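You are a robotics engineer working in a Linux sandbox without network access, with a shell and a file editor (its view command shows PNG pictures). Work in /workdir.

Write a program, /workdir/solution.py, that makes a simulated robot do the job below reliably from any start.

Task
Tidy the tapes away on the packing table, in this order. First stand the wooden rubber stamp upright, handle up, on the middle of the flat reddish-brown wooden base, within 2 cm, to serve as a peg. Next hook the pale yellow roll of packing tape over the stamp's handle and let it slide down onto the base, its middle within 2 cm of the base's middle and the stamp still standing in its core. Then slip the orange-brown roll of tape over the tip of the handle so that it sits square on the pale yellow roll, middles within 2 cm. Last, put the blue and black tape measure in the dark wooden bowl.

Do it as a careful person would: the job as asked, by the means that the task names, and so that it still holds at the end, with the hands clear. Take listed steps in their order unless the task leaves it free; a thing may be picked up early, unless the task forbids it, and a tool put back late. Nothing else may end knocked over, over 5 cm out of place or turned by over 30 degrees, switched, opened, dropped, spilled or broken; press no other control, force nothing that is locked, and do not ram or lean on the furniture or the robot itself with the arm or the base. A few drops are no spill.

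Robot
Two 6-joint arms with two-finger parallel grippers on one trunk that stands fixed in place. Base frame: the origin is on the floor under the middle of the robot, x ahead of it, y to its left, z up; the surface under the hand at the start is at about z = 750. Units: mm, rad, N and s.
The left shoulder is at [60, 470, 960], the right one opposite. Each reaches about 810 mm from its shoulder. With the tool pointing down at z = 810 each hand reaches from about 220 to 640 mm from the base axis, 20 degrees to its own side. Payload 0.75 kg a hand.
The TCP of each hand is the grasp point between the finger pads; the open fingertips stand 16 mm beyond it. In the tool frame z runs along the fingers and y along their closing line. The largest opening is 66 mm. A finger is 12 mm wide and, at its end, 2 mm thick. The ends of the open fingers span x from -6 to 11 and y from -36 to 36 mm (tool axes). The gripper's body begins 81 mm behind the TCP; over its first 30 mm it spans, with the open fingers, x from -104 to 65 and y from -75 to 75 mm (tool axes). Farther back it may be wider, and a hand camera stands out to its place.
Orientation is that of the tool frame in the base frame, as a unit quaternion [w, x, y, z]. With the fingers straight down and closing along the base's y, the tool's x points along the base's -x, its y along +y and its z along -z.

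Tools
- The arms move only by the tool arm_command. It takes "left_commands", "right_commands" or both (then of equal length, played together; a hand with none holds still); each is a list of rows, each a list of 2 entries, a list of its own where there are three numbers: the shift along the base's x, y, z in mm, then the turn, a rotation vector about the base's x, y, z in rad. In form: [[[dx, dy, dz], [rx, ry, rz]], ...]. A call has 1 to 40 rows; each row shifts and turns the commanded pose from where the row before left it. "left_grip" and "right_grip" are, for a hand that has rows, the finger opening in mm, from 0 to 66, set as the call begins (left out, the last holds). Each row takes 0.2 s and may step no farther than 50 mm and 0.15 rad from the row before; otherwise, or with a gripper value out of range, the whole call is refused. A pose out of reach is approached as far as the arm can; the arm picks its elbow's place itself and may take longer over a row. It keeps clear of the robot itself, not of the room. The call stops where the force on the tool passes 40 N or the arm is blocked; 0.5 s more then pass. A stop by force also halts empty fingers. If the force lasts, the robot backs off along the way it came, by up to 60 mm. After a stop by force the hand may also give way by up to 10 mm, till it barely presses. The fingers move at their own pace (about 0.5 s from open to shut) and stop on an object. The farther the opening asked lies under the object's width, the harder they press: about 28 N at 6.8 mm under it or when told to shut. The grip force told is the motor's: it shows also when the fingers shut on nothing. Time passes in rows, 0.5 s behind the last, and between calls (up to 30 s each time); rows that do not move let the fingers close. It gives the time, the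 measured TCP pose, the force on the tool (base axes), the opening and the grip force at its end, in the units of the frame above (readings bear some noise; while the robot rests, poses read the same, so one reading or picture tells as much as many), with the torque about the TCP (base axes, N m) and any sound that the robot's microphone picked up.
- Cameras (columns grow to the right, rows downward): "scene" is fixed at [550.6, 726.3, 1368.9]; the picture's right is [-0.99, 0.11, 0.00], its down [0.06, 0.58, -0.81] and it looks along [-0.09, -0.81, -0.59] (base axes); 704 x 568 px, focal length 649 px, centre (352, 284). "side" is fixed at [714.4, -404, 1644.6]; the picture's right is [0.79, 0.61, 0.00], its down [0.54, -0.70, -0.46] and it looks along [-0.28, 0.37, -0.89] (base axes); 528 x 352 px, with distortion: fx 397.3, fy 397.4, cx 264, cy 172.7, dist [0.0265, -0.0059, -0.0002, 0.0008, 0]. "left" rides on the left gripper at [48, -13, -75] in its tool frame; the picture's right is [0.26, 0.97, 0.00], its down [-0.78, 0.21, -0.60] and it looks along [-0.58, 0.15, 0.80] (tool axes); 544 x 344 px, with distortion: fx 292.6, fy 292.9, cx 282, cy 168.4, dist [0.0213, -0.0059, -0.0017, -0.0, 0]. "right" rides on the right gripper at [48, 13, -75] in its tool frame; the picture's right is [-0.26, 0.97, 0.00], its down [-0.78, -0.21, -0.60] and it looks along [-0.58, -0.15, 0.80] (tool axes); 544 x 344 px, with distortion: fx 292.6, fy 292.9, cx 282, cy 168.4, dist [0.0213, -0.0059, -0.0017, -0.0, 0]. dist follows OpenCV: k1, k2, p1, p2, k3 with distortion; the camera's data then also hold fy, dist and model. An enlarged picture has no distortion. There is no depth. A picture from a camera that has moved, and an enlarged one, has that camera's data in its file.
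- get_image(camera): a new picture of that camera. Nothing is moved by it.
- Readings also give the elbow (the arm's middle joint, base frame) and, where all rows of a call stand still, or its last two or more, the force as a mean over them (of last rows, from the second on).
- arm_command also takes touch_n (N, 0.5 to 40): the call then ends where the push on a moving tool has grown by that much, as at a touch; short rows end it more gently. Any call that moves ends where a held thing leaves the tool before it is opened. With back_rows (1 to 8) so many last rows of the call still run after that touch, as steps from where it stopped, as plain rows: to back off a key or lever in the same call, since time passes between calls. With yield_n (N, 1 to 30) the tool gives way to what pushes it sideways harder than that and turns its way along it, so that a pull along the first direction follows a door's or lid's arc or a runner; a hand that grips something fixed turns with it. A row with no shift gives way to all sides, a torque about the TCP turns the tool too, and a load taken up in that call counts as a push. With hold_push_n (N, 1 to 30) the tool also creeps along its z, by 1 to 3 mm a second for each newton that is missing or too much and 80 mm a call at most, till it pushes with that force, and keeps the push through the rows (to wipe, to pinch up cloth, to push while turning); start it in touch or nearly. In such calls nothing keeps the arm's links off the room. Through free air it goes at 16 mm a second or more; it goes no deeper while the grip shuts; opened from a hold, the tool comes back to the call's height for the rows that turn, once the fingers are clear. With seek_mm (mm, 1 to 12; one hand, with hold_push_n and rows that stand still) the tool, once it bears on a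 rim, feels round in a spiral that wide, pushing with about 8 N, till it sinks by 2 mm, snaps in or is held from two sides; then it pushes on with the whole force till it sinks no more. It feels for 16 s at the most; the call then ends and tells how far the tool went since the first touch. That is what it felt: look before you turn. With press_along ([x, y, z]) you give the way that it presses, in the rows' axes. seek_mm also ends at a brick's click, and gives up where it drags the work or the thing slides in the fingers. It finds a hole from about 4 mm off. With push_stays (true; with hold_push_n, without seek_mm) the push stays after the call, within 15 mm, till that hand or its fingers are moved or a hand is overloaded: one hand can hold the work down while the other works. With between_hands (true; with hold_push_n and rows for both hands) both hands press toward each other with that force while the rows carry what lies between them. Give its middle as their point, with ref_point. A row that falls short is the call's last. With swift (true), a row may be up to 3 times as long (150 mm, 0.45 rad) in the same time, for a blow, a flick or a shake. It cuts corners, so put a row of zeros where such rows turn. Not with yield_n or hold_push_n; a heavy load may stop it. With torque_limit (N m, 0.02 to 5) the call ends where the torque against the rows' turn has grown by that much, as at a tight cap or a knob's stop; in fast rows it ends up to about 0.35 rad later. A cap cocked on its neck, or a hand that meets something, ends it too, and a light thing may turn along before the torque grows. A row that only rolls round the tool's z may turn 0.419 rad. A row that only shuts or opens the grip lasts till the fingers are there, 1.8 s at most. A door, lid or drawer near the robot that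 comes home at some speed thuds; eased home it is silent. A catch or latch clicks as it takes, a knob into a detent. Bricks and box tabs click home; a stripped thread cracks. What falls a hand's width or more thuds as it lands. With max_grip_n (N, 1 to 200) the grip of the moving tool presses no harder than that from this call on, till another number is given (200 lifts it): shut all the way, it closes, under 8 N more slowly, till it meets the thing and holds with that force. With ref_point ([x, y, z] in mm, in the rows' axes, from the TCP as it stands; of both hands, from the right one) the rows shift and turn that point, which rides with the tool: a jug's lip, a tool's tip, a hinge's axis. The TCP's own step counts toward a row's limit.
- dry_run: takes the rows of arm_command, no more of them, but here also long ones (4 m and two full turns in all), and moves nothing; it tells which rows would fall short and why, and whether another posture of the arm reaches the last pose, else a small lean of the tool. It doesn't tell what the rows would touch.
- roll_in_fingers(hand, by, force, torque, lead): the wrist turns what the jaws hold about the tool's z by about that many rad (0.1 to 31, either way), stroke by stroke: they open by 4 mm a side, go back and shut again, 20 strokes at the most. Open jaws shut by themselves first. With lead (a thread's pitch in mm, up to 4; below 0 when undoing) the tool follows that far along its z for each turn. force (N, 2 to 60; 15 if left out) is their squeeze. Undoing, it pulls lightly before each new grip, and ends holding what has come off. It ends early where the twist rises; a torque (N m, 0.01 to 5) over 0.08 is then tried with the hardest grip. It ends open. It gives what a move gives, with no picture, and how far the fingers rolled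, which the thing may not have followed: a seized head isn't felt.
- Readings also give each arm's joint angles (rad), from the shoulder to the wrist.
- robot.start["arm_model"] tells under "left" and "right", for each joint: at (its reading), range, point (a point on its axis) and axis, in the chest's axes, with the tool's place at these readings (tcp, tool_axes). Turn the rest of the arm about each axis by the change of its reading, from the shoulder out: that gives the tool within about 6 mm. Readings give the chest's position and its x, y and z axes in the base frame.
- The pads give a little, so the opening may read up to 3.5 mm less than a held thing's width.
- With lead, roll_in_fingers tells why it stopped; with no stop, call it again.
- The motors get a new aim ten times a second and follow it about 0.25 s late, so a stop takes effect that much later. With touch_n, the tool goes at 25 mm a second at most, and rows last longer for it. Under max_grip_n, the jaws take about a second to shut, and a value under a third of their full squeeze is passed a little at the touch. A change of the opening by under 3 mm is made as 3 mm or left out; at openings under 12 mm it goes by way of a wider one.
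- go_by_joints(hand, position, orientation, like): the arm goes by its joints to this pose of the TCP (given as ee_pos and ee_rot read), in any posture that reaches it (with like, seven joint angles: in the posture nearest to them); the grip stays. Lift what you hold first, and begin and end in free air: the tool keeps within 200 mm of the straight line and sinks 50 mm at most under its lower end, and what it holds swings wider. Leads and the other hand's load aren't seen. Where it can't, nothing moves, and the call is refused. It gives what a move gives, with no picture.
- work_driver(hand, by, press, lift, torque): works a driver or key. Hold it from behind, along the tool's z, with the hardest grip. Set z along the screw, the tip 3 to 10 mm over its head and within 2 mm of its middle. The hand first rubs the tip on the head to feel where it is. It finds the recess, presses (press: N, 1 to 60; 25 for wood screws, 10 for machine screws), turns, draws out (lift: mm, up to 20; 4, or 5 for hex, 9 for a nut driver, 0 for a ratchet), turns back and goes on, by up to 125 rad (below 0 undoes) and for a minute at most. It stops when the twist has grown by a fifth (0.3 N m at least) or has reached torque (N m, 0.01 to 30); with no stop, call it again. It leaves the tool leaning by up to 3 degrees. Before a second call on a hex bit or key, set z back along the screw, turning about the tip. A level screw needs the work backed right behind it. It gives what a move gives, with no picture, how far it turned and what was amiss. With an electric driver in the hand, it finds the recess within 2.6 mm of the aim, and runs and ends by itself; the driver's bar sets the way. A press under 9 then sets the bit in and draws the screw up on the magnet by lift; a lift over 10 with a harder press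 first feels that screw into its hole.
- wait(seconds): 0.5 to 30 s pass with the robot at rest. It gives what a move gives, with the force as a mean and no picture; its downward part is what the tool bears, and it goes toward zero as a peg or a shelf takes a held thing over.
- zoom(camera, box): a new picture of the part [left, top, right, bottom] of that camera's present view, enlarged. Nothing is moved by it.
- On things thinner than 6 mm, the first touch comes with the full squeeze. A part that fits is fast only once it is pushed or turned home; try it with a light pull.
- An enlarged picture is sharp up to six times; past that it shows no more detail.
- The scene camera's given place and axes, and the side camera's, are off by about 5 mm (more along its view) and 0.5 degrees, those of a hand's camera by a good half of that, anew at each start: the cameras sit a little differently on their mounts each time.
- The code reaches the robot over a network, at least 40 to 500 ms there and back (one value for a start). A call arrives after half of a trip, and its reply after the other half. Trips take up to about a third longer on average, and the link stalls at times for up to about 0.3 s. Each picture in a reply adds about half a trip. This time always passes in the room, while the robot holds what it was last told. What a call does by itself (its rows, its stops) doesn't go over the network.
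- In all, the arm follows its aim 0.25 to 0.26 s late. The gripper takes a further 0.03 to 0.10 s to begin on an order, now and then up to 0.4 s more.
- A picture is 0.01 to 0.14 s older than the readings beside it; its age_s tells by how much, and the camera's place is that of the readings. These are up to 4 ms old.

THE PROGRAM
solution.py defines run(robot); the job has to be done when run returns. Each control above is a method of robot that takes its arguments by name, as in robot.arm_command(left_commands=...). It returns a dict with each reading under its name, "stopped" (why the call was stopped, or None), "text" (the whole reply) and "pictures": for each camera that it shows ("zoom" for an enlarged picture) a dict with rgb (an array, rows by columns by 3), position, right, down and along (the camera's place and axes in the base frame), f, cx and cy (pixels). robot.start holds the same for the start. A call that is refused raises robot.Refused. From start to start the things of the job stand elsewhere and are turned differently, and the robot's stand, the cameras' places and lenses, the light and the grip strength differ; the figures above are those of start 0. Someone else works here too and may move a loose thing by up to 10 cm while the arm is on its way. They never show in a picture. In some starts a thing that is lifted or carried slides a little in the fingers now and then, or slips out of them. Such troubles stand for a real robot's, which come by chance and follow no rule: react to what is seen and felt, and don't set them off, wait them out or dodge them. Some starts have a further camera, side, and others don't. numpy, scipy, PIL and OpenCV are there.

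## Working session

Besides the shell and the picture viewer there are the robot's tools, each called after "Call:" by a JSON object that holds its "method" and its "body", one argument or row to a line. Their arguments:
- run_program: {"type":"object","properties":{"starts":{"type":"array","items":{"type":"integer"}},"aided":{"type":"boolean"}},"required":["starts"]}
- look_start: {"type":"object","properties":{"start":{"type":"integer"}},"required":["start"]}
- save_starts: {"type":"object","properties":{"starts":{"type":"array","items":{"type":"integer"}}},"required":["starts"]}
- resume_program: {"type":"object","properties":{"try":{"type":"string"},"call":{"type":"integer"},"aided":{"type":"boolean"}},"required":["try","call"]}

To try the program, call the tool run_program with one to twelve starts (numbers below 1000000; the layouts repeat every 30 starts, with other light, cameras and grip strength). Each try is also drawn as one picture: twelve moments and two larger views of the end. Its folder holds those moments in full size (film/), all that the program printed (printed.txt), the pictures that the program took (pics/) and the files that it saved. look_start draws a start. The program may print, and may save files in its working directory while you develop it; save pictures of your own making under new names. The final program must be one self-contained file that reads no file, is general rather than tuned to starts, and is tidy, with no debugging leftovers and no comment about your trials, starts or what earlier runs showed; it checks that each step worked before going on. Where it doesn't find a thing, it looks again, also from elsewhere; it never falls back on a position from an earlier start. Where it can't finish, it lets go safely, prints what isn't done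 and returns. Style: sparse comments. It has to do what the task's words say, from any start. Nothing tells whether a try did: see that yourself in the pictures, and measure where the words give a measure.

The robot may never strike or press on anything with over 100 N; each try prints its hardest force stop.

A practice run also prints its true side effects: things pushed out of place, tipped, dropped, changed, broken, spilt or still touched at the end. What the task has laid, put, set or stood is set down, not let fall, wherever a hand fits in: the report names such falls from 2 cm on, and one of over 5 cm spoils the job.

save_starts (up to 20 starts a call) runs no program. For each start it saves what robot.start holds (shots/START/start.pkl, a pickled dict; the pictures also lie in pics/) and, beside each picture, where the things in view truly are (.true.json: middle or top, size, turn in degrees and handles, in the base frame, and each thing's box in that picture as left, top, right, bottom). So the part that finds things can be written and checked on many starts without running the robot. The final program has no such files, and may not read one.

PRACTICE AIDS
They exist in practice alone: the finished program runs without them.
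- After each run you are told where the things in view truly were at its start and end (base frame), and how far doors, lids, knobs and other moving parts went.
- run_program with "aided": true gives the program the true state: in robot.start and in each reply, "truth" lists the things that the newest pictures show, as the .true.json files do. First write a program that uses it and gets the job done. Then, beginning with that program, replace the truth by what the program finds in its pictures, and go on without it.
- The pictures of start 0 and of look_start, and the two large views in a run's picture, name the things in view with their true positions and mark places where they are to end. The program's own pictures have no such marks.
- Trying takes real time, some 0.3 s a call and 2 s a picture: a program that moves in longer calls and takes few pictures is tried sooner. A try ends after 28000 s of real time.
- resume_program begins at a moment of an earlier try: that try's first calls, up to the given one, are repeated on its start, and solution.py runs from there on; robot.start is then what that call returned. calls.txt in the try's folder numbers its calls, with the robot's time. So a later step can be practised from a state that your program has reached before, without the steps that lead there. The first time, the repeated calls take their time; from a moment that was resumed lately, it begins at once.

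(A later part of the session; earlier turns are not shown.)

```bash
cd /workdir; ls; wc -l src/*.py; cat dev/build.sh; ls dev
```

```text
__pycache__
all.txt
dev
pics
runs
shots
solution.py
src
src_v1
start0
   85 src/a_head.py
  192 src/b_models.py
  265 src/c_vision.py
  206 src/d_arm.py
  123 src/e_plan.py
  156 src/f_scene.py
  366 src/g_job.py
 1393 total
#!/bin/bash
# usage: build.sh [extra dev files...]
cd /workdir
python - "$@" <<'PY'
import glob,sys
parts=[open(f).read().strip('\n') for f in sorted(glob.glob('src/[a-z]_*.py'))]+[open(f).read().strip('\n') for f in sys.argv[1:]]
open('solution.py','w').write('\n\n\n'.join(parts)+'\n')
PY
python -m py_compile solution.py && wc -l solution.py
J.py
V.py
__pycache__
a.png
b.png
build.sh
calib.py
calib2.py
clear.py
common.py
ed.py
lg.sh
lib0.py
m0.png
m1.png
m2.png
m3.png
mstat.py
pens.py
replay.py
sets.pkl
show.py
sum.sh
t1.py
t10.py
t11.py
t12.pkl
t12.py
t13.py
t14.py
t15.py
t16.py
t17.py
t18.py
t19.py
t2.pkl
t2.py
t20.py
t3.py
t4.py
t5.py
t6.py
t7.py
t8.py
t9.py
x_debug.py
x_drop.py
x_motion.py
x_motion2.py
x_slip.py
```

```bash
cd /workdir; cat src/a_*.py src/b_*.py src/c_*.py
```

```text
"""Stand the stamp on the base, stack both tape rolls over it, put the tape measure in the bowl.

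Things are found by fitting their outlines to the pictures. The fixed cameras give rough places;
the hand cameras measure target and load relative to the fingers, and so the hand's true tilt too.
"""
from collections import namedtuple
from contextlib import suppress
from functools import partial

import cv2
import numpy as np
from scipy.spatial import ConvexHull
from scipy.spatial.distance import cdist
from scipy.spatial.transform import Rotation

TABLE = 750.0
X, Y, Z = np.eye(3)


# ---------------------------------------------------------------- geometry

def unit(v):
    return v / np.maximum(np.linalg.norm(v, axis=-1, keepdims=True), 1e-9)


def turn(rotvec):
    return Rotation.from_rotvec(rotvec).as_matrix()


def rotvec(R):
    return Rotation.from_matrix(R).as_rotvec()


def angle(a, b):
    return np.arctan2(np.linalg.norm(np.cross(a, b)), a @ b)


def swing(a, b):
    """The shortest turn that takes direction a to direction b."""
    return turn(unit(np.cross(a, b)) * angle(a, b))


def flat(v):
    return v * (X + Y)


def apart(a, b):
    return np.linalg.norm(flat(a - b), axis=-1)


def bearing(v):
    return np.arctan2(v[1], v[0])


def cheapest(options):
    return min(options, key=lambda option: option[0])


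class Pose:
    def __init__(self, p=(0, 0, 0), R=np.eye(3)):
        self.p, self.R = np.array(p, float), np.array(R, float)

    def __call__(self, points):
        return np.asarray(points) @ self.R.T + self.p

    def __matmul__(self, other):
        return Pose(self(other.p), self.R @ other.R)

    def inv(self):
        return Pose(-self.p @ self.R, self.R.T)

    def shifted(self, by):
        return Pose(self.p + by, self.R)

    def turned(self, R, about):
        return Pose(about + R @ (self.p - about), R @ self.R)

    @property
    def up(self):
        return self.R[:, 2]


def twist(a, b, point=(0, 0, 0)):
    """The shift of a point that rides along, and the turn, from pose a to pose b."""
    return np.r_[b(point) - a(point), rotvec(b.R @ a.R.T)]

# ---------------------------------------------------------------- shapes of the things

def ring(r, z, n=48):
    a = np.arange(n) * 2 * np.pi / n
    return np.c_[r * np.cos(a), r * np.sin(a), np.full(n, z)]


def lathe(profile, n=48):
    return np.vstack([ring(r, z, n) for r, z in profile])


def rectangle(x, y, z):
    return np.array([[x, y, z], [-x, y, z], [-x, -y, z], [x, -y, z]], float)


def disc(r, y, z, n=32):
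    return ring(r, y, n)[:, [0, 2, 1]] + z * Z


def along_loop(corners, step):
    """Evenly spaced points of a closed polygon, and its direction at each."""
    sides = np.roll(corners, -1, 0) - corners
    lengths = np.linalg.norm(sides, axis=1)
    ends = np.cumsum(lengths)
    s = np.arange(step / 2, ends[-1], step)
    i = np.searchsorted(ends, s)
    ways = unit(sides[i])
    return corners[i] + ways * (s - ends[i] + lengths[i])[:, None], ways


class Solid:
    """The convex hull of some corners, rounded off by a radius, less a convex hollow."""

    def __init__(self, corners, rounding=0.0, hollow=None):
        self.corners, self.rounding = np.array(corners, float), rounding
        self.planes = np.unique(ConvexHull(self.corners).equations.round(3), axis=0)
        self.hollow = None if hollow is None else Solid(hollow)

    def distance(self, points):
        outside = (points @ self.planes[:, :3].T + self.planes[:, 3]).max(-1) - self.rounding
        return np.maximum(outside, -self.hollow.distance(points)) if self.hollow else outside

    def crossing(self, points, eye, grown):
        """Where the sight lines from the points enter and leave the hull, in mm."""
        rate = unit(eye - points) @ self.planes[:, :3].T
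        rate[np.abs(rate) < 1e-6] = 1e-6
        at = (grown - points @ self.planes[:, :3].T - self.planes[:, 3]) / rate
        return np.where(rate < 0, at, 0).max(1).clip(0), np.where(rate > 0, at, 1e6).min(1)

    def hides(self, points, eye, margin):
        near, far = self.crossing(points, eye, 0.6 * self.rounding + margin)
        hidden = np.minimum(far, np.linalg.norm(eye - points, axis=1)) > near
        if self.hollow:
            enter, leave = self.hollow.crossing(points, eye, -margin)
            hidden &= (enter > near) | (leave < far)
        return hidden

    def silhouette(self, eye, step):
        middle = self.corners.mean(0)
        rays = (self.corners - eye) @ swing(Z, unit(middle - eye))
        image = rays[:, :2] / rays[:, 2:].clip(1)
        hull = cv2.convexHull(np.float32(1000 * image), returnPoints=False)[:, 0]
        points, ways = along_loop(self.corners[hull], step)
        out = unit(np.cross(ways, points - eye))
        out *= np.sign(np.sum(out * (points - middle), 1))[:, None]
        return points + self.rounding * out, ways


class Shape:
    """Solids, lines that show on them, and spots of known colour. The origin is mid-foot."""

    def __init__(self, name, solids, lines=(), spots=(), yaw_period=0, tilt_doubt=0.05, step=4.0):
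        self.name, self.solids, self.step = name, solids, step
        self.spots = {colour: (points, self.outward(points)) for colour, points in dict(spots).items()}
        self.yaw_period, self.tilt_doubt = yaw_period, tilt_doubt
        self.lines = [along_loop(line, step) for line in lines]
        self.corners = np.vstack([s.corners + s.rounding * unit(s.corners - s.corners.mean(0)) for s in solids])
        self.middle = self.extent(Pose())[1] / 2 * Z

    def extent(self, pose):
        """The heights of its lowest and its highest point."""
        heights = np.concatenate([pose(s.corners)[:, 2] + way * s.rounding for s in self.solids for way in (-1, 1)])
        return heights.min(), heights.max()

    def distance(self, pose, points):
        return np.min([s.distance(pose.inv()(points)) for s in self.solids], axis=0)

    def outward(self, points):
        return unit(np.stack([self.distance(Pose(-a), points) - self.distance(Pose(a), points) for a in (X, Y, Z)], 1))

    def hides(self, pose, points, eye, margin):
        back = pose.inv()
        points, eye = back(points), back(eye)
        return np.any([s.hides(points, eye, margin) for s in self.solids], axis=0)

    def edges(self, pose, eye):
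        local_eye = pose.inv()(eye)
        parts = [s.silhouette(local_eye, self.step) for s in self.solids] + self.lines
        points = pose(np.vstack([p for p, _ in parts]))
        ways = np.vstack([w for _, w in parts]) @ pose.R.T
        seen = ~self.hides(pose, points, eye, -0.3)
        return points[seen], ways[seen]


def roll_shape(name, colour):
    body = Solid(lathe([(49.4, 0), (49.4, 47.7)]), hollow=lathe([(38.3, -50), (38.3, 100)]))
    lines = [ring(49.3, 47.7), ring(40, 47.7), ring(38.3, 47.7), ring(38.3, 0)]
    spots = {colour: np.vstack([ring(44.5, 48, 24), ring(49.4, 32, 14), ring(49.4, 16, 14), ring(44.5, -0.3, 24)]),
             'print': ring(38, 34, 16)}
    return Shape(name, [body], lines, spots, tilt_doubt=0.008)


def stamp_shape():
    head = [(7.2, 36), (12.3, 50), (15.4, 58.5), (15.8, 63), (14.8, 68), (11.5, 72.5), (6.2, 76), (0.5, 78)]
    solids = [Solid(np.vstack([rectangle(28.4, 12.4, 5.9), rectangle(28.4, 12.4, 14.7)]), rounding=2.5),
              Solid(lathe([(8.9, 18), (7.2, 36)], 16)), Solid(lathe(head, 32))]
    spots = {'beech': np.vstack([ring(14.5, 69, 8), ring(8, 75, 6), ring(13, 52, 6),
                                 rectangle(25, 8, 17.5), rectangle(17, 8, 17.5), rectangle(15, 15.2, 10)])}
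    return Shape('stamp', solids, [], spots, np.pi, tilt_doubt=0.012, step=3.0)


def base_shape():
    body = Solid(np.vstack([rectangle(41, 58.5, 1.5), rectangle(41, 58.5, 18.2)]), rounding=1.5)
    grid = np.array([[x, y, 20] for x in np.linspace(-35, 35, 5) for y in np.linspace(-52, 52, 6)])
    return Shape('base', [body], [rectangle(42.1, 59.6, 19.3)], {'teak': grid}, np.pi, step=5.0)


def measure_shape():
    arch = [(32.5 * np.cos(a) - 0.7, 33 + 32.3 * np.sin(a)) for a in np.radians(np.arange(0, 181, 15))]
    outline = arch + [(-33.5, 3), (34, 3)]
    body = Solid([[x, y, z] for x, z in outline for y in (-13.5, 13.5)], rounding=2.0)
    faces = [disc(27.5, y, 33.8) - 1.4 * X for y in (-16.3, 16.3)]
    slant = Pose([-0.7, 0, 33], turn(0.68 * Y))
    button = Solid(slant(lathe([(10.3, 35.5), (8, 38.7)], 16) * [1, 0.8, 1]))
    blue = [disc(23, y, 33.8, 12)[[0, 1, 2, 4, 5, 6, 7, 8, 10, 11]] for y in (-17.5, 17.5)] + [slant(ring(5.5, 39, 6))]
    black = disc(34.5, 0, 33, 16)[[0, 1, 3, 4, 5, 6, 7, 8]]
    spots = {'blue': np.vstack(blue), 'black': np.vstack([black + 9 * Y, black - 9 * Y])}
    return Shape('tape measure', [body, button], faces, spots, 2 * np.pi, step=3.0)


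def bowl_shape():
    body = Solid(lathe([(29, 0), (43.5, 13), (52, 29), (55.5, 43), (57.5, 55)]), hollow=BOWL_ROOM.corners)
    spots = {'dark wood': np.vstack([ring(55.5, 56.5, 16), ring(50, 43, 16), ring(43, 24, 12)])}
    return Shape('bowl', [body], [ring(57.4, 55.3), ring(24.2, 7.2)], spots, tilt_doubt=0.03, step=5.0)


def finger_corners(sections, opening):
    return [np.array([[x, side * (y + opening / 2), z] for z, xs, ys in sections for x in xs for y in ys])
            for side in (-1, 1)]


def finger_shape(sections, opening):
    return Shape('fingers', [Solid(corners) for corners in finger_corners(sections, opening)], step=1.5)


# Sections of a finger in the tool frame: z, its span in x, and its span outward from the pad.
FINGER = [(15.8, (-1.2, 8.6), (0, 2)), (-25, (-16, 16.7), (4.1, 20.2)),
          (-48, (-26, 26), (5, 29)), (-78, (-26, 26), (5, 29))]
BOWL_ROOM = Solid(lathe([(26, 6), (39, 15), (47, 29), (51, 43), (53.5, 57), (54, 110)]))
STAMP, BASE, MEASURE, BOWL = stamp_shape(), base_shape(), measure_shape(), bowl_shape()
YELLOW, BROWN = roll_shape('yellow roll', 'yellow'), roll_shape('brown roll', 'orange')
THINGS = [BASE, BOWL, STAMP, YELLOW, BROWN, MEASURE]
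ROLLS = YELLOW, BROWN
# How a thing may come to rest after a fall, as turns from upright.
TUMBLES = {STAMP: [0.55 * X, 1.56 * X, 1.89 * Y],
           MEASURE: [0.4 * X, -0.4 * X, 1.57 * X, -1.57 * X, 1.57 * Y, -1.57 * Y],
           YELLOW: [0.25 * X, 0.55 * X, 1.57 * X], BROWN: [0.25 * X, 0.55 * X, 1.57 * X]}
YAWS = np.radians(np.arange(0, 360, 15))


def resting(shape, R, point):
    """The pose, so turned, in which the thing's middle is over the point and its lowest part as high."""
    pose = Pose(R=R)
    return pose.shifted(point - flat(pose(shape.middle)) - shape.extent(pose)[0] * Z)


def in_bowl(shape, R):
    """The lowest pose, so turned, in the middle of the bowl, from the bowl's foot."""
    corners = shape.corners @ R.T
    (x, y), _ = cv2.minEnclosingCircle(np.float32(corners[:, :2]))
    shifts = (np.array([-x, -y, z - corners[:, 2].min()]) for z in range(60))
    return Pose(min(shifts, key=lambda shift: max(BOWL_ROOM.distance(corners + shift).max(), 0)), R)


def standing(shape, height):
    return [Pose(height * Z, turn(yaw * Z)) for yaw in YAWS if yaw < shape.yaw_period or yaw == 0]


def tumbled(shape, height):
    return [resting(shape, turn(yaw * Z) @ turn(tumble), height * Z)
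            for tumble in TUMBLES.get(shape, []) for yaw in YAWS]

# ---------------------------------------------------------------- seeing

# Mean and spread of log(R/G), log(G/B) and log(brightness), all relative to the white paper.
COLOURS = {
    'yellow': ((0.08, 0.42, -0.33), (0.05, 0.17, 0.35)),
    'orange': ((0.33, 0.5, -0.6), (0.09, 0.22, 0.4)),
    'print': ((0.27, -0.1, -0.65), (0.12, 0.1, 0.45)),
    'beech': ((0.25, 0.35, -0.43), (0.07, 0.13, 0.35)),
    'teak': ((0.39, 0.37, -0.9), (0.07, 0.12, 0.35)),
    'blue': ((-0.17, -0.35, -0.9), (0.14, 0.16, 0.55)),
    'black': ((0.02, 0.03, -1.25), (0.07, 0.09, 0.45)),
    'dark wood': ((0.3, 0.18, -1.85), (0.12, 0.12, 0.55)),
}
OPPONENT = np.float32([[0.33, 0.33, 0.33], [1.5, -1.5, 0], [0, 1.2, -1.2]])


def blur(image, sigma):
    return cv2.GaussianBlur(image, (0, 0), sigma)


def read_at(image, uv):
    uv = np.float32(uv)
    values = cv2.remap(image, uv.reshape(-1, uv.shape[-2], 2), None, cv2.INTER_LINEAR,
                       borderMode=cv2.BORDER_REPLICATE)
    return values.reshape(uv.shape[:-1] + image.shape[2:])


def paper_white(rgb):
    pixels = rgb[::3, ::3].reshape(-1, 3) + 1
    low = pixels.min(1)
    pale = pixels[(low > 0.72 * pixels.max(1)) & (low >= np.percentile(low, 50))]
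    if len(pale) < 50:
        return np.full(3, np.percentile(pixels, 99), np.float32)
    pale = pale[pale.min(1) > 0.6 * np.percentile(pale.min(1), 90)]
    unclipped = pale[pale.max(1) < 250]
    return np.median(unclipped if len(unclipped) >= 50 else pale, axis=0)


class Camera:
    """A camera's geometry. `blockers` are (shape, pose, margin) that may hide things from it."""

    def __init__(self, picture):
        axes = Rotation.from_matrix(np.c_[picture['right'], picture['down'], picture['along']]).as_matrix()
        self.pose = Pose(picture['position'], axes)
        self.f = np.array([picture['f'], picture.get('fy', picture['f'])])
        self.centre = np.array([picture['cx'], picture['cy']]) - 0.5
        self.size = np.array(picture['rgb'].shape[1::-1])
        self.blockers = []

    @property
    def eye(self):
        return self.pose.p

    def project(self, points):
        x, y, z = (self.pose.R.T @ points.reshape(-1, 3).T) - (self.eye @ self.pose.R)[:, None]
        z = np.maximum(z, 1)
        uv = np.c_[self.centre[0] + self.f[0] * x / z, self.centre[1] + self.f[1] * y / z]
        return uv.reshape(points.shape[:-1] + (2,))

    def holds(self, uv, border=3):
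        room = (self.size - 1) / 2
        return (abs(uv[..., 0] - room[0]) <= room[0] - border) & (abs(uv[..., 1] - room[1]) <= room[1] - border)

    def shows(self, points, border=3):
        seen = self.holds(self.project(points), border)
        for shape, pose, margin in self.blockers:
            if seen.any():
                seen[seen] = ~shape.hides(pose, points[seen], self.eye, margin)
        return seen

    def share(self, shape, pose, border=3):
        """How much of the shape's outline is in view."""
        return self.shows(shape.edges(pose, self.eye)[0], border).mean()

    def open_ground(self, height):
        """A picture of where the view of a level plane is free."""
        uv = np.stack(np.meshgrid(*(np.arange(4, n, 8) for n in self.size)), -1)
        rays = np.dstack([(uv - self.centre) / self.f, np.ones(uv.shape[:2])]) @ self.pose.R.T
        points = self.eye + rays * (height - self.eye[2]) / rays[..., 2:].clip(max=-0.05)
        return cv2.resize(np.float32(self.shows(points)), tuple(self.size))

    def scale(self, point):
        """Pixels to the millimetre."""
        return self.f[0] / max((point - self.eye) @ self.pose.R[:, 2], 40)

    def normals(self, points, ways):
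        return unit(self.project(points + 0.1 * ways) - self.project(points))[:, ::-1] * [1, -1]


class View(Camera):
    def __init__(self, picture):
        super().__init__(picture)
        rgb = picture['rgb']
        if 'dist' in picture:
            K = np.array([[self.f[0], 0, self.centre[0]], [0, self.f[1], self.centre[1]], [0, 0, 1]])
            maps = cv2.initUndistortRectifyMap(K, np.array(picture['dist'], float), None, K,
                                               rgb.shape[1::-1], cv2.CV_32FC1)
            rgb = cv2.remap(rgb, *maps, cv2.INTER_LINEAR, borderMode=cv2.BORDER_REPLICATE)
        self.rgb = np.float32(rgb) / paper_white(np.float32(rgb))
        self.cache = {}

    def cached(self, key, make):
        if key not in self.cache:
            self.cache[key] = make()
        return self.cache[key]

    def likeness(self, colour):
        def logs():
            rgb = np.log(blur(self.rgb, 1.0) + 0.02)
            return np.dstack([rgb[..., 0] - rgb[..., 1], rgb[..., 1] - rgb[..., 2], rgb.mean(2)])

        def make():
            mean, spread = np.float32(COLOURS[colour])
            return 1 / (1 + (np.sum(((self.cached('logs', logs) - mean) / spread) ** 2, 2) / 8) ** 2)
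        return self.cached(colour, make)

    def gradient(self, sigma):
        """Colour gradient relative to the brightness, as (rows, columns, 3) along x and along y."""
        def make():
            image = blur(self.rgb, sigma) @ OPPONENT.T
            level = blur(cv2.dilate(image[..., 0], np.ones((9, 9))), sigma)[..., None] + 0.08
            return [cv2.Sobel(image, -1, *d) * np.float32(np.hypot(sigma, 0.8) / 8) / level for d in ((1, 0), (0, 1))]
        return self.cached(('gradient', sigma), make)

    def edge_field(self, reach):
        """Edge directions as doubled-angle vectors, spread over `reach` pixels."""
        def make():
            sigma = 0.8 if reach < 4 else 1.6
            gx, gy = self.gradient(sigma)
            xx, yy, xy = (gx * gx).sum(2), (gy * gy).sum(2), (gx * gy).sum(2)
            field = np.dstack([xx - yy, 2 * xy]) / (xx + yy + 0.05 ** 2)[..., None]
            field = blur(field, reach) * np.float32(np.hypot(1, reach / sigma / 2))
            return field / np.maximum(np.linalg.norm(field, axis=2, keepdims=True), 1)
        return self.cached(('field', reach), make)

    def nearest_edges(self, uv, normals, reach):
        """For each point, the offset along its normal to the likeliest edge, and that edge's clarity."""
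        sigma = 0.8 if reach < 8 else 1.6
        steps = np.linspace(-reach - 1, reach + 1, int(min(4 * reach, 40)) + 5)
        at = uv[:, None] + steps[:, None] * normals[:, None]
        gx, gy = (read_at(g, at) for g in self.gradient(sigma))
        nx, ny = normals.T[:, :, None, None]
        across = np.linalg.norm(gx * nx + gy * ny, axis=2)
        aside = np.linalg.norm(gx * ny - gy * nx, axis=2)
        before, here, after = across[:, :-2], across[:, 1:-1], across[:, 2:]
        clarity = here ** 2 / (here ** 2 + 4 * aside[:, 1:-1] ** 2 + 0.025 ** 2) * (here >= before) * (here > after)
        best = np.argmax(clarity * here ** 0.3 * np.exp(-(steps[1:-1] / reach) ** 2), axis=1)
        pick = np.arange(len(uv)), best
        peak = 0.5 * (after - before)[pick] / np.maximum((2 * here - before - after)[pick], 1e-6)
        return steps[best + 1] + peak.clip(-0.5, 0.5) * (steps[1] - steps[0]), clarity[pick]

    def spots(self, shape, pose):
        spots = {}
        for colour, (points, outward) in shape.spots.items():
            points = pose(points)
            facing = np.sum(unit(self.eye - points) * (outward @ pose.R.T), 1) > 0.2
            spots[colour] = points[facing & ~shape.hides(pose, points, self.eye, -1.0)]
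        return spots


class Sighting:
    """A fitted pose and its covariance. `match` tells how well the picture bears out a thing that
    is expected there, in shadow or half hidden; `score` is the stricter measure for a free search."""

    def __init__(self, view, shape, pose, doubt):
        self.pose, self.doubt, self.outline, self.colour = pose, doubt, 0.0, 0.0
        points, ways = shape.edges(pose, view.eye)
        uv, seen, scale = view.project(points), view.shows(points), view.scale(pose(shape.middle))
        # Lines that fall together in the picture count once.
        weights = 1 / np.exp(-(cdist(uv, uv) / (0.6 * shape.step * scale)) ** 2).sum(1)
        self.in_view = weights[seen].sum() / max(weights.sum(), 1)
        if seen.sum() >= 12:
            points, centre, slack = points[seen], points[seen].mean(0), max(1.2, 0.7 * scale)
            offsets, clarity = view.nearest_edges(uv[seen], view.normals(points, ways[seen]), 1.5 * slack)
            self.outline = np.average(np.minimum(1.3 * clarity, 1) / (1 + (offsets / slack) ** 4), weights=weights[seen])
            likeness = []
            for colour, spots in view.spots(shape, pose).items():
                spots = spots[view.shows(spots)]
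                if len(spots):
                    likeness.extend(read_at(view.likeness(colour), view.project(spots)))
            self.colour = np.mean(likeness) if len(likeness) >= 3 else 0.35
            # Distance is told by size, which an outline gives only to a third of a millimetre.
            self.doubt[:3, :3] += np.outer(centre - view.eye, centre - view.eye) * 0.1 / points.var(0).sum()
        self.match = self.outline * self.colour ** 0.2 * min(1, self.in_view / 0.2)
        self.score = self.outline * self.colour ** 0.5 * min(1, self.in_view / 0.6)


def fit(view, shape, start, loose, reaches=(5, 4, 3, 3, 2, 1.3, 1, 1), frame=None):
    """Pull the shape's edges onto the picture's. `loose` is how far, in mm along and rad about
    the axes of the frame, the pose may be expected to lie from `start`."""
    frame = frame or Pose(start(shape.middle))
    pivot, axes = start.inv()(frame.p), np.kron(np.eye(2), frame.R)
    stiffness = axes @ np.diag(1 / np.square(loose)) @ axes.T
    pose, knowledge = start, stiffness
    for reach in reaches:
        points, ways = shape.edges(pose, view.eye)
        seen = view.shows(points)
        if seen.sum() < 12:
            break
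        points, normals = points[seen], view.normals(points[seen], ways[seen])
        uv, reach = view.project(points), max(1.5, reach * view.scale(points.mean(0)))
        offsets, clarity = view.nearest_edges(uv, normals, reach)
        pull = np.stack([np.sum((view.project(points + 0.1 * a) - uv) * normals, 1) * 10 for a in (X, Y, Z)], 1)
        J = np.c_[pull, np.cross(points - pose(pivot), pull)]
        noise, step = max(0.5, reach / 4), np.zeros(6)
        for width in (3, 2, 1.5, 1.5):
            weight = clarity / (1 + ((offsets - J @ step) / (width * noise)) ** 2) ** 2
            weight *= min(1, 25 / len(points)) / noise ** 2
            knowledge = J.T * weight @ J + stiffness
            step = np.linalg.solve(knowledge, J.T @ (weight * offsets) - stiffness @ twist(start, pose, pivot))
        pose = pose.turned(turn(step[3:]), pose(pivot)).shifted(step[:3])
    return Sighting(view, shape, pose, np.linalg.inv(knowledge))


def promise(view, free, shape, stance, places):
    """For each of these places close together, how like the shape in this stance the picture is there."""
    def mean(values, uv):
        shown = read_at(free, uv) * view.holds(uv)
        return np.sum(values * shown, 1) / (0.8 * shown.sum(1) + 0.2 * shown.shape[1])

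    here = places.mean(0)
    pose, shifts = stance.shifted(here - flat(stance(shape.middle))), (places - here)[:, None]
    spots = {c: view.project(p + shifts) for c, p in view.spots(shape, pose).items() if len(p)}
    scores = np.zeros(len(places))
    if spots:
        likeness = [read_at(view.likeness(colour), uv) for colour, uv in spots.items()]
        colour = mean(np.hstack(likeness), np.hstack(list(spots.values())))
        fair = colour > max(0.6 * colour.max(), 0.1)
        if fair.any():
            field = view.edge_field(float(np.clip(2 ** round(np.log2(2.5 * view.scale(pose(shape.middle)))), 1, 8)))
            points, ways = shape.edges(pose, view.eye)
            nx, ny = view.normals(points, ways).T
            uv = view.project(points + shifts[fair])
            edges = np.sum(read_at(field, uv) * np.c_[nx * nx - ny * ny, 2 * nx * ny], 2)
            scores[fair] = mean(edges, uv) * np.sqrt(colour[fair])
    return scores


def search(view, shape, stances, low, high, loose, keep=6):
    """The likeliest sightings of the shape in one of these stances, its middle between two corners."""
    grid = np.stack(np.meshgrid(*(np.arange(a, b + 1, 4.0) for a, b in zip(low[:2], high[:2])), [0.0]), -1)
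    height = stances[0](shape.middle)[2] * Z
    free = view.open_ground(height[2])
    tiles = [grid[i:i + 24, j:j + 24].reshape(-1, 3)
             for i in range(0, grid.shape[0], 24) for j in range(0, grid.shape[1], 24)]
    tiles = [tile[view.holds(view.project(tile + height), -35 * view.scale(tile[0] + height))] for tile in tiles]
    tiles = [tile for tile in tiles if len(tile)]
    if len(tiles) > 10 and len(stances) > 30:
        tiles.sort(key=lambda tile: -max(promise(view, free, shape, s, tile).max() for s in stances[::5]))
        tiles = tiles[:10]
    guesses = []
    for tile in tiles:
        for stance in stances:
            scores = promise(view, free, shape, stance, tile)
            for _ in range(2):
                place = tile[scores.argmax()]
                if scores.max() > 0.02:
                    guesses.append((scores.max(), stance.shifted(place - flat(stance(shape.middle)))))
                scores[apart(tile, place) < 10] = 0
    chosen = []
    for _, pose in sorted(guesses, key=lambda guess: -guess[0]):
        if len(chosen) < keep and sum(apart(pose.p, other.p) < 20 for other in chosen) <= keep / 2:
            chosen.append(pose)
    return [fit(view, shape, pose, loose) for pose in chosen]
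```

```bash
cd /workdir; cat src/d_*.py src/e_*.py
```

```text
# ---------------------------------------------------------------- arms

OPEN, SHUT = 66.0, 5.0
PAD = np.array([3.5, 0, 5])
DOWN = np.diag([-1.0, 1, -1])
BODY = np.vstack([rectangle(25, 75, -81), rectangle(25, 35, -81), rectangle(45, 28, -81) - 59 * X,
                  rectangle(15, 35, -62) + 51 * X])


class Trouble(Exception):
    pass


def tool(yaw, lean=0.0):
    """Fingers down, then leaning about their closing line toward the bearing `yaw`."""
    return turn(yaw * Z) @ turn(-lean * Y) @ DOWN


def hand_points(opening):
    fingers = [corners.reshape(-1, 4, 3) for corners in finger_corners(FINGER[:3], opening)]
    rungs = [f[k] + (f[k + 1] - f[k]) * t for f in fingers for k in (0, 1) for t in (0, 1 / 3, 2 / 3, 1)]
    return np.vstack(rungs + [BODY])


def signed_angle(a, b, axis):
    return np.arctan2(np.cross(a, b) @ axis, a @ b)


class Arm:
    """Poses are those of the true hand: the readings, corrected by what its camera has shown."""

    def __init__(self, robot, side, places):
        self.robot, self.side, self.places = robot, side, places
        model = robot.start['arm_model'][side]
        joints = np.array(model['point'] + [model['tcp']])[[1, 3, 5, 7]] + robot.start['chest position']
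        self.shoulder, self.links = joints[0], np.linalg.norm(np.diff(joints, axis=0), axis=1)
        self.home = Pose(self.shoulder + [230, 20 * np.sign(self.shoulder[1]), 90], DOWN)
        self.offset, self.tilt = np.zeros(3), np.zeros(3)
        self.doubt = np.diag(np.square([10, 10, 7, 0.06, 0.06, 0.05]))
        self.drag = np.zeros(6)
        self.load = self.hold = None
        self.note(robot.start)
        self.mount, self.mount_score = Pose(), 0.0
        self.adopt(robot.start['pictures'][side])

    def note(self, reply):
        w, x, y, z = reply[self.side + '_ee_rot']
        self.reading = Pose(reply[self.side + '_ee_pos'], Rotation.from_quat([x, y, z, w]).as_matrix())
        self.width = reply[self.side + '_grip_width']

    def facing(self, point):
        return turn(bearing(point - self.shoulder) * Z)

    @property
    def hand(self):
        return Pose(self.reading.p + self.offset, turn(self.facing(self.reading.p) @ self.tilt) @ self.reading.R)

    def as_read(self, hand):
        p = hand.p - self.offset
        return Pose(p, turn(-self.facing(p) @ self.tilt) @ hand.R)

    def correct(self, by, doubt):
        self.offset += by[:3]
        self.tilt += by[3:] @ self.facing(self.reading.p)
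        self.doubt = doubt

    def adopt(self, picture):
        """Keep this view from the hand. The open fingertips in it tell how the camera sits on its mount."""
        self.view = view = View(picture)
        if self.mount_score < 0.88 and self.width > 55 and not self.load:
            tips = finger_shape(FINGER[:2], self.width)
            view.blockers = [(finger_shape(FINGER[1:], self.width), self.reading, 0.3)]
            starts = [self.reading.shifted(view.pose.R @ [a, b, 0]) for a in (-2, 2) for b in (-4, 0, 4)]
            best = max((fit(view, tips, start, [3, 3, 3, 1e-4, 1e-4, 1e-4], (3, 2, 1, 1)) for start in starts),
                       key=lambda seen: seen.outline)
            if best.outline > self.mount_score:
                self.mount, self.mount_score = best.pose.inv() @ view.pose, best.outline

    def aimed(self, hand, things, margin=1.5):
        """The last view, as if taken from this pose of the hand among these things."""
        self.view.pose = hand @ self.mount
        self.view.blockers = [(shape, pose, 1.5) for shape, pose in things]
        self.view.blockers.append((finger_shape(FINGER, self.width), hand, margin))
        if self.load:
            self.view.blockers.append((self.load, hand @ self.hold, margin))
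        return self.view

    def inspect_load(self, things):
        """See how the load lies in the fingers, where it may have slid or swung about the pads."""
        hand = self.hand
        view = self.aimed(hand, things)
        view.blockers.pop()
        pads, held = Pose(hand(PAD), hand.R), hand @ self.hold
        slides = [(0, 0, 0), (0, 5, 0), (0, 11, 0), (0, -5, 0), (5, 0, 0), (-5, 0, 0)]
        slides += [(0, z, swung) for z in (0, 7) for swung in (-0.3, -0.13, 0.13, 0.3)]
        options = []
        for x, z, swung in slides:
            start = held.turned(turn(swung * hand.R[:, 1]), pads.p).shifted(hand.R @ [x, 0, z])
            seen = fit(view, self.load, start, [3, 0.6, 3, 0.03, 0.07, 0.04], (3, 3, 2, 1.3, 1, 0.7), pads)
            change = np.linalg.norm(twist(held, seen.pose, self.load.middle) * [1, 1, 1, 40, 40, 40])
            options.append((change / 200 - seen.outline * seen.colour ** 0.2, seen))
        seen = cheapest(options)[1]
        if seen.outline > 0.45:
            self.hold = hand.inv() @ seen.pose
        return seen

    def joints(self, hand):
        """A point and the axis of each joint, with the elbow up."""
        upper, fore, last = self.links
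        wrist = hand.p - last * hand.up
        out, reach = unit(wrist - self.shoulder), np.linalg.norm(wrist - self.shoulder)
        across = unit(np.cross(Z, out))
        along = (upper ** 2 - fore ** 2 + reach ** 2) / (2 * reach)
        elbow = self.shoulder + along * out + np.sqrt(max(upper ** 2 - along ** 2, 2500)) * np.cross(out, across)
        forearm = unit(wrist - elbow)
        axes = [Z, across, across, forearm, unit(np.cross(forearm, hand.up)), hand.up]
        return np.array([self.shoulder, self.shoulder, elbow, wrist, wrist, wrist]), np.array(axes)

    def strain(self, hand):
        """0 for an easy posture, 1 and more near the arm's limits."""
        reach = np.linalg.norm(hand.p - self.links[2] * hand.up - self.shoulder) / self.links[:2].sum()
        if reach > 0.985:
            return 100 * reach
        _, axes = self.joints(hand)
        bend = angle(axes[3], hand.up)
        wring, roll = signed_angle(axes[1], axes[4], axes[3]), signed_angle(axes[4], hand.R[:, 1], hand.up)
        excess = np.array([(reach - 0.88) / 0.08, (0.5 - reach) / 0.15, (0.8 - bend) / 0.4, (bend - 1.8) / 0.25,
                           (abs(wring) - 0.3) / 0.8, (abs(roll) - 2.2) / 0.5]).clip(0)
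        return np.sum(excess ** 2 + excess ** 6) + 0.05 * roll ** 2

    def friction(self, hand):
        """The Jacobian, how far each joint trails its command while it moves, and how far it sags."""
        points, axes = self.joints(hand)
        reach = apart(points[3], points[0])
        trail = np.array([2.4, 0.042 * reach, 6, 2.5, 2.5, 2.5]) * 1e-3
        sag = np.array([0, 0.075, 0.035, 0, 0, 0]) * (reach - 400) * 1e-3
        return np.vstack([np.cross(axes, hand.p - points).T, axes.T]), trail, sag

    def between(self, a, b, pace=28.0):
        """Poses from a to b that start and end slowly and keep the wrist from rolling past its stop.
        The lean turns along with the hand, so a load stays level, unless that strains the arm."""
        def split(pose, level):
            lean = swing(-Z, pose.up)
            facing = bearing(pose.p - self.shoulder)
            yaw = facing + (bearing(-(lean.T @ pose.R)[:, 0]) - facing + np.pi) % (2 * np.pi) - np.pi
            return np.r_[pose.p, rotvec(lean) @ turn(level * yaw * Z), yaw]
        paths = []
        for level in (1, 0):
            start, way = split(a, level), split(b, level) - split(a, level)
            count = int(1.5 * max(np.linalg.norm(way[:3]), 230 * np.linalg.norm(way[3:])) / pace) + 2
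            steps = [start + way * t * t * (3 - 2 * t) for t in np.linspace(0, 1, count + 1)[1:]]
            path = [Pose(s[:3], turn(turn(level * s[6] * Z) @ s[3:6]) @ tool(s[6])) for s in steps]
            paths.append((max(map(self.strain, path)) - 2 * level, path))
        return cheapest(paths)[1]

    def move(self, *hands, pace=28.0):
        """Go through these poses, leading each joint by as much as friction and weight hold it back."""
        path = [self.reading]
        for hand in hands:
            path += self.between(path[-1], self.as_read(hand), pace)
        aims = []
        for before, pose in zip([None] + path, path):
            J, trail, sag = self.friction(pose)
            if before:
                self.drag = np.clip(self.drag.clip(-1, 1) + np.linalg.solve(J, twist(before, pose)) / 3e-4, -1, 1)
            lead = J @ (trail * self.drag - sag)
            aims.append(Pose(pose.p + lead[:3], turn(lead[3:]) @ pose.R))
        rows = []
        for step in map(twist, aims, aims[1:]):
            parts = int(max(np.linalg.norm(step[:3]) / 48, np.linalg.norm(step[3:]) / 0.145)) + 1
            rows += [(step / parts).reshape(2, 3).tolist()] * parts
        for first in range(0, len(rows), 40):
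            self.command(rows[first:first + 40])

    def lower(self, hand, pace):
        """Go down to the pose and tell how far above it something held the hand up."""
        self.move(hand, pace=pace)
        short = self.hand.p[2] - hand.p[2]
        if short > 4:
            J, trail, _ = self.friction(self.reading)
            self.drag += np.linalg.solve(J, twist(self.hand, hand)) / trail
            self.move(self.hand)
        return short

    def command(self, rows, opening=None):
        grip = {} if opening is None else {self.side + '_grip': float(np.clip(opening, 0, OPEN))}
        before, reply = self.reading, self.robot.arm_command(**{self.side + '_commands': rows}, **grip)
        self.note(reply)
        way = np.linalg.norm(twist(before, self.reading) * [1, 1, 1, 200, 200, 200])
        self.doubt += way * np.diag([0.05] * 3 + [1.5e-6] * 3)
        if reply['stopped']:
            self.drag = np.zeros(6)
            raise Trouble(f"the {self.side} arm {reply['stopped']}")
        if self.load and self.width < SHUT:
            raise Trouble(f'the {self.load.name} has slipped out of the fingers')

    def settle(self, hand, within=1.5, tries=4):
        for _ in range(tries):
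            error = twist(self.hand, hand)
            if np.linalg.norm(error[:3]) < within and np.linalg.norm(error[3:]) < 0.01 * within:
                break
            self.move(hand)

    def grip(self, opening):
        self.command([[[0, 0, 0], [0, 0, 0]]] * 3, opening)

# ---------------------------------------------------------------- choosing grasps and viewpoints

WALL = 43.9
LEANS = np.radians([0, 10, 20, 27, 34, 40, 46])
IMPOSSIBLE = 18.0

# In the thing's frame, the fingers come down `entry` off the pose `hand`, at `opening`, and close on `width`.
Grasp = namedtuple('Grasp', 'cost hand entry opening width')


def upright(pose, within=0.2):
    return angle(pose.up, Z) < within


def grasps(shape, pose, camera_side):
    def at(point, R, opening, width, cost=0.0, entry=(0, 0, 0)):
        return Grasp(cost + angle(R[:, 2], -sky) ** 2, Pose(point - R @ PAD, R), np.array(entry), opening, width)

    sky = Z @ pose.R
    for lean in LEANS if upright(pose) else np.r_[LEANS, np.radians([53, 60, 68])]:
        if shape is STAMP:
            yield from (at(61 * Z, tool(yaw, lean), 58, 30) for yaw in YAWS)
        elif shape is MEASURE:
            for R in (tool(yaw, way * lean) for yaw in (0, np.pi) for way in (1, -1)):
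                if abs(sky[1]) < 0.75:
                    up = unit(sky * (X + Z))
                    yield at(shape.middle + 8 * up, turn(np.arctan2(up[0], up[2]) * Y) @ R, 64, 33)
                else:
                    # On its face it is wider than the hand opens, so the fingers slide in from its narrow end.
                    up = np.sign(sky[1]) * Y
                    yield at([-19, 0, 32.8] + up, swing(Z, up) @ R, OPEN, 61, lean, (-17, 0, -4.5))
        else:
            rim = (38 if shape is YELLOW else 35) * Z
            for R in (tool(yaw, lean) for yaw in YAWS):
                yield at(rim - WALL * camera_side * R[:, 1], R, 35, 12)
                yield at(rim + WALL * camera_side * R[:, 1], R, 35, 12, 1.5)


def crowding(points, things, room=18.0):
    gaps = [shape.distance(pose, points).min() for shape, pose in things
            if np.linalg.norm(points - pose(shape.middle), axis=1).min() < 80 + room]
    gaps.append(points[:, 2].min() - TABLE + 4)
    return sum(4 * max(1 - gap / room, 0) ** 2 + 4 * max(3 - gap, 0) for gap in gaps)


def trespass(arm, hand):
    """The cost of reaching beyond the near part of the table and the arm's ways to the things: the rest is unknown."""
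    points = flat(hand(BODY) - arm.shoulder)
    beyond = points[:, 0] + arm.shoulder[0] - 590
    for way in (flat(place - arm.shoulder) for place in arm.places.values()):
        along = (points @ way / (way @ way)).clip(0, 1)
        beyond = np.minimum(beyond, apart(points, along[:, None] * way) - 70)
    return 10 - 10 / (1 + (max(beyond.max(), 0) / 42) ** 2)


def awkwardness(arm, hand, opening, things, limit=50):
    cost = arm.strain(hand)
    if cost > limit:
        return cost
    cost = max(cost, arm.strain(hand.shifted(70 * Z)))
    return cost + trespass(arm, hand) + crowding(hand(hand_points(opening)), things)


def best_seat(arm, hold, width, seats, things, limit=1.5 * IMPOSSIBLE):
    """Of these (cost, pose) for the load, the one that the arm sets it down in most easily."""
    best = limit, None
    for cost, seat in seats:
        if cost < best[0]:
            cost += awkwardness(arm, seat @ hold.inv(), width + 9, things, best[0] - cost)
            best = cheapest([best, (cost, seat)])
    return best


def best_grasp(arms, shape, pose, seats, things, like=None):
    """The cost, the arm and the grasp for taking the thing to one of the seats, with the hand turned like that one."""
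    options = []
    for arm in arms:
        for grasp in grasps(shape, pose, np.sign(arm.mount.p[1])):
            hand = pose @ grasp.hand
            cost = grasp.cost + (np.linalg.norm(twist(like, hand)[3:]) if like else 0)
            if cost < 4:
                options.append((cost + awkwardness(arm, hand, grasp.opening, things, IMPOSSIBLE), arm, grasp))
    best = IMPOSSIBLE, None, None
    for cost, arm, grasp in sorted(options, key=lambda option: option[0]):
        if cost < best[0]:
            more, seat = best_seat(arm, grasp.hand.inv(), grasp.width, seats, things, best[0] - cost)
            if seat:
                best = cost + more, arm, grasp
    return best


def headroom(arm, path, things, margin, gap):
    """How high the hand has to be along the path to clear all that stands within the margin."""
    local = hand_points(arm.width)
    if arm.load:
        local = np.vstack([local, arm.hold(arm.load.corners)])
    points = np.vstack([hand(local) - hand.p[2] * Z for hand in path])
    height = TABLE + 20 - points[:, 2].min()
    for shape, pose in things:
        middle = pose(shape.middle)
        near = apart(points, middle) < apart(pose(shape.corners), middle).max() + margin
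        if near.any():
            height = max(height, shape.extent(pose)[1] - points[near, 2].min())
    return height + gap


def viewpoint(arm, hand, shapes, scene, above):
    """A pose near the given one, and turned much like it, from which the hand's camera sees these things well."""
    back, aside = unit(flat(hand.R[:, 0])), unit(flat(hand.R[:, 1]))
    options = []
    for righted in (0, 0.45, 0.9) if angle(hand.up, -Z) > 0.4 else (0,):
        R = turn(righted * rotvec(swing(hand.up, -Z))) @ hand.R
        for a in range(-20, 161, 30):
            for b in range(-120, 121, 30) if arm.load else (-30, 0, 30):
                there = Pose(hand.p + a * back + b * aside, R)
                there.p[2] = max(hand.p[2] + above, headroom(arm, [there], scene.others(), 60, 28))
                cost = 0.12 * arm.strain(there) + 0.3 * trespass(arm, there)
                cost += np.linalg.norm(there.p - hand.p) / 700 + 0.2 * righted
                if there.p[0] > 230 and cost < 1:
                    cost -= sum(arm.aimed(there, scene.others(s), 5).share(s, scene[s], border=25) for s in shapes)
                options.append((cost, there))
    return cheapest(options)[1]
```

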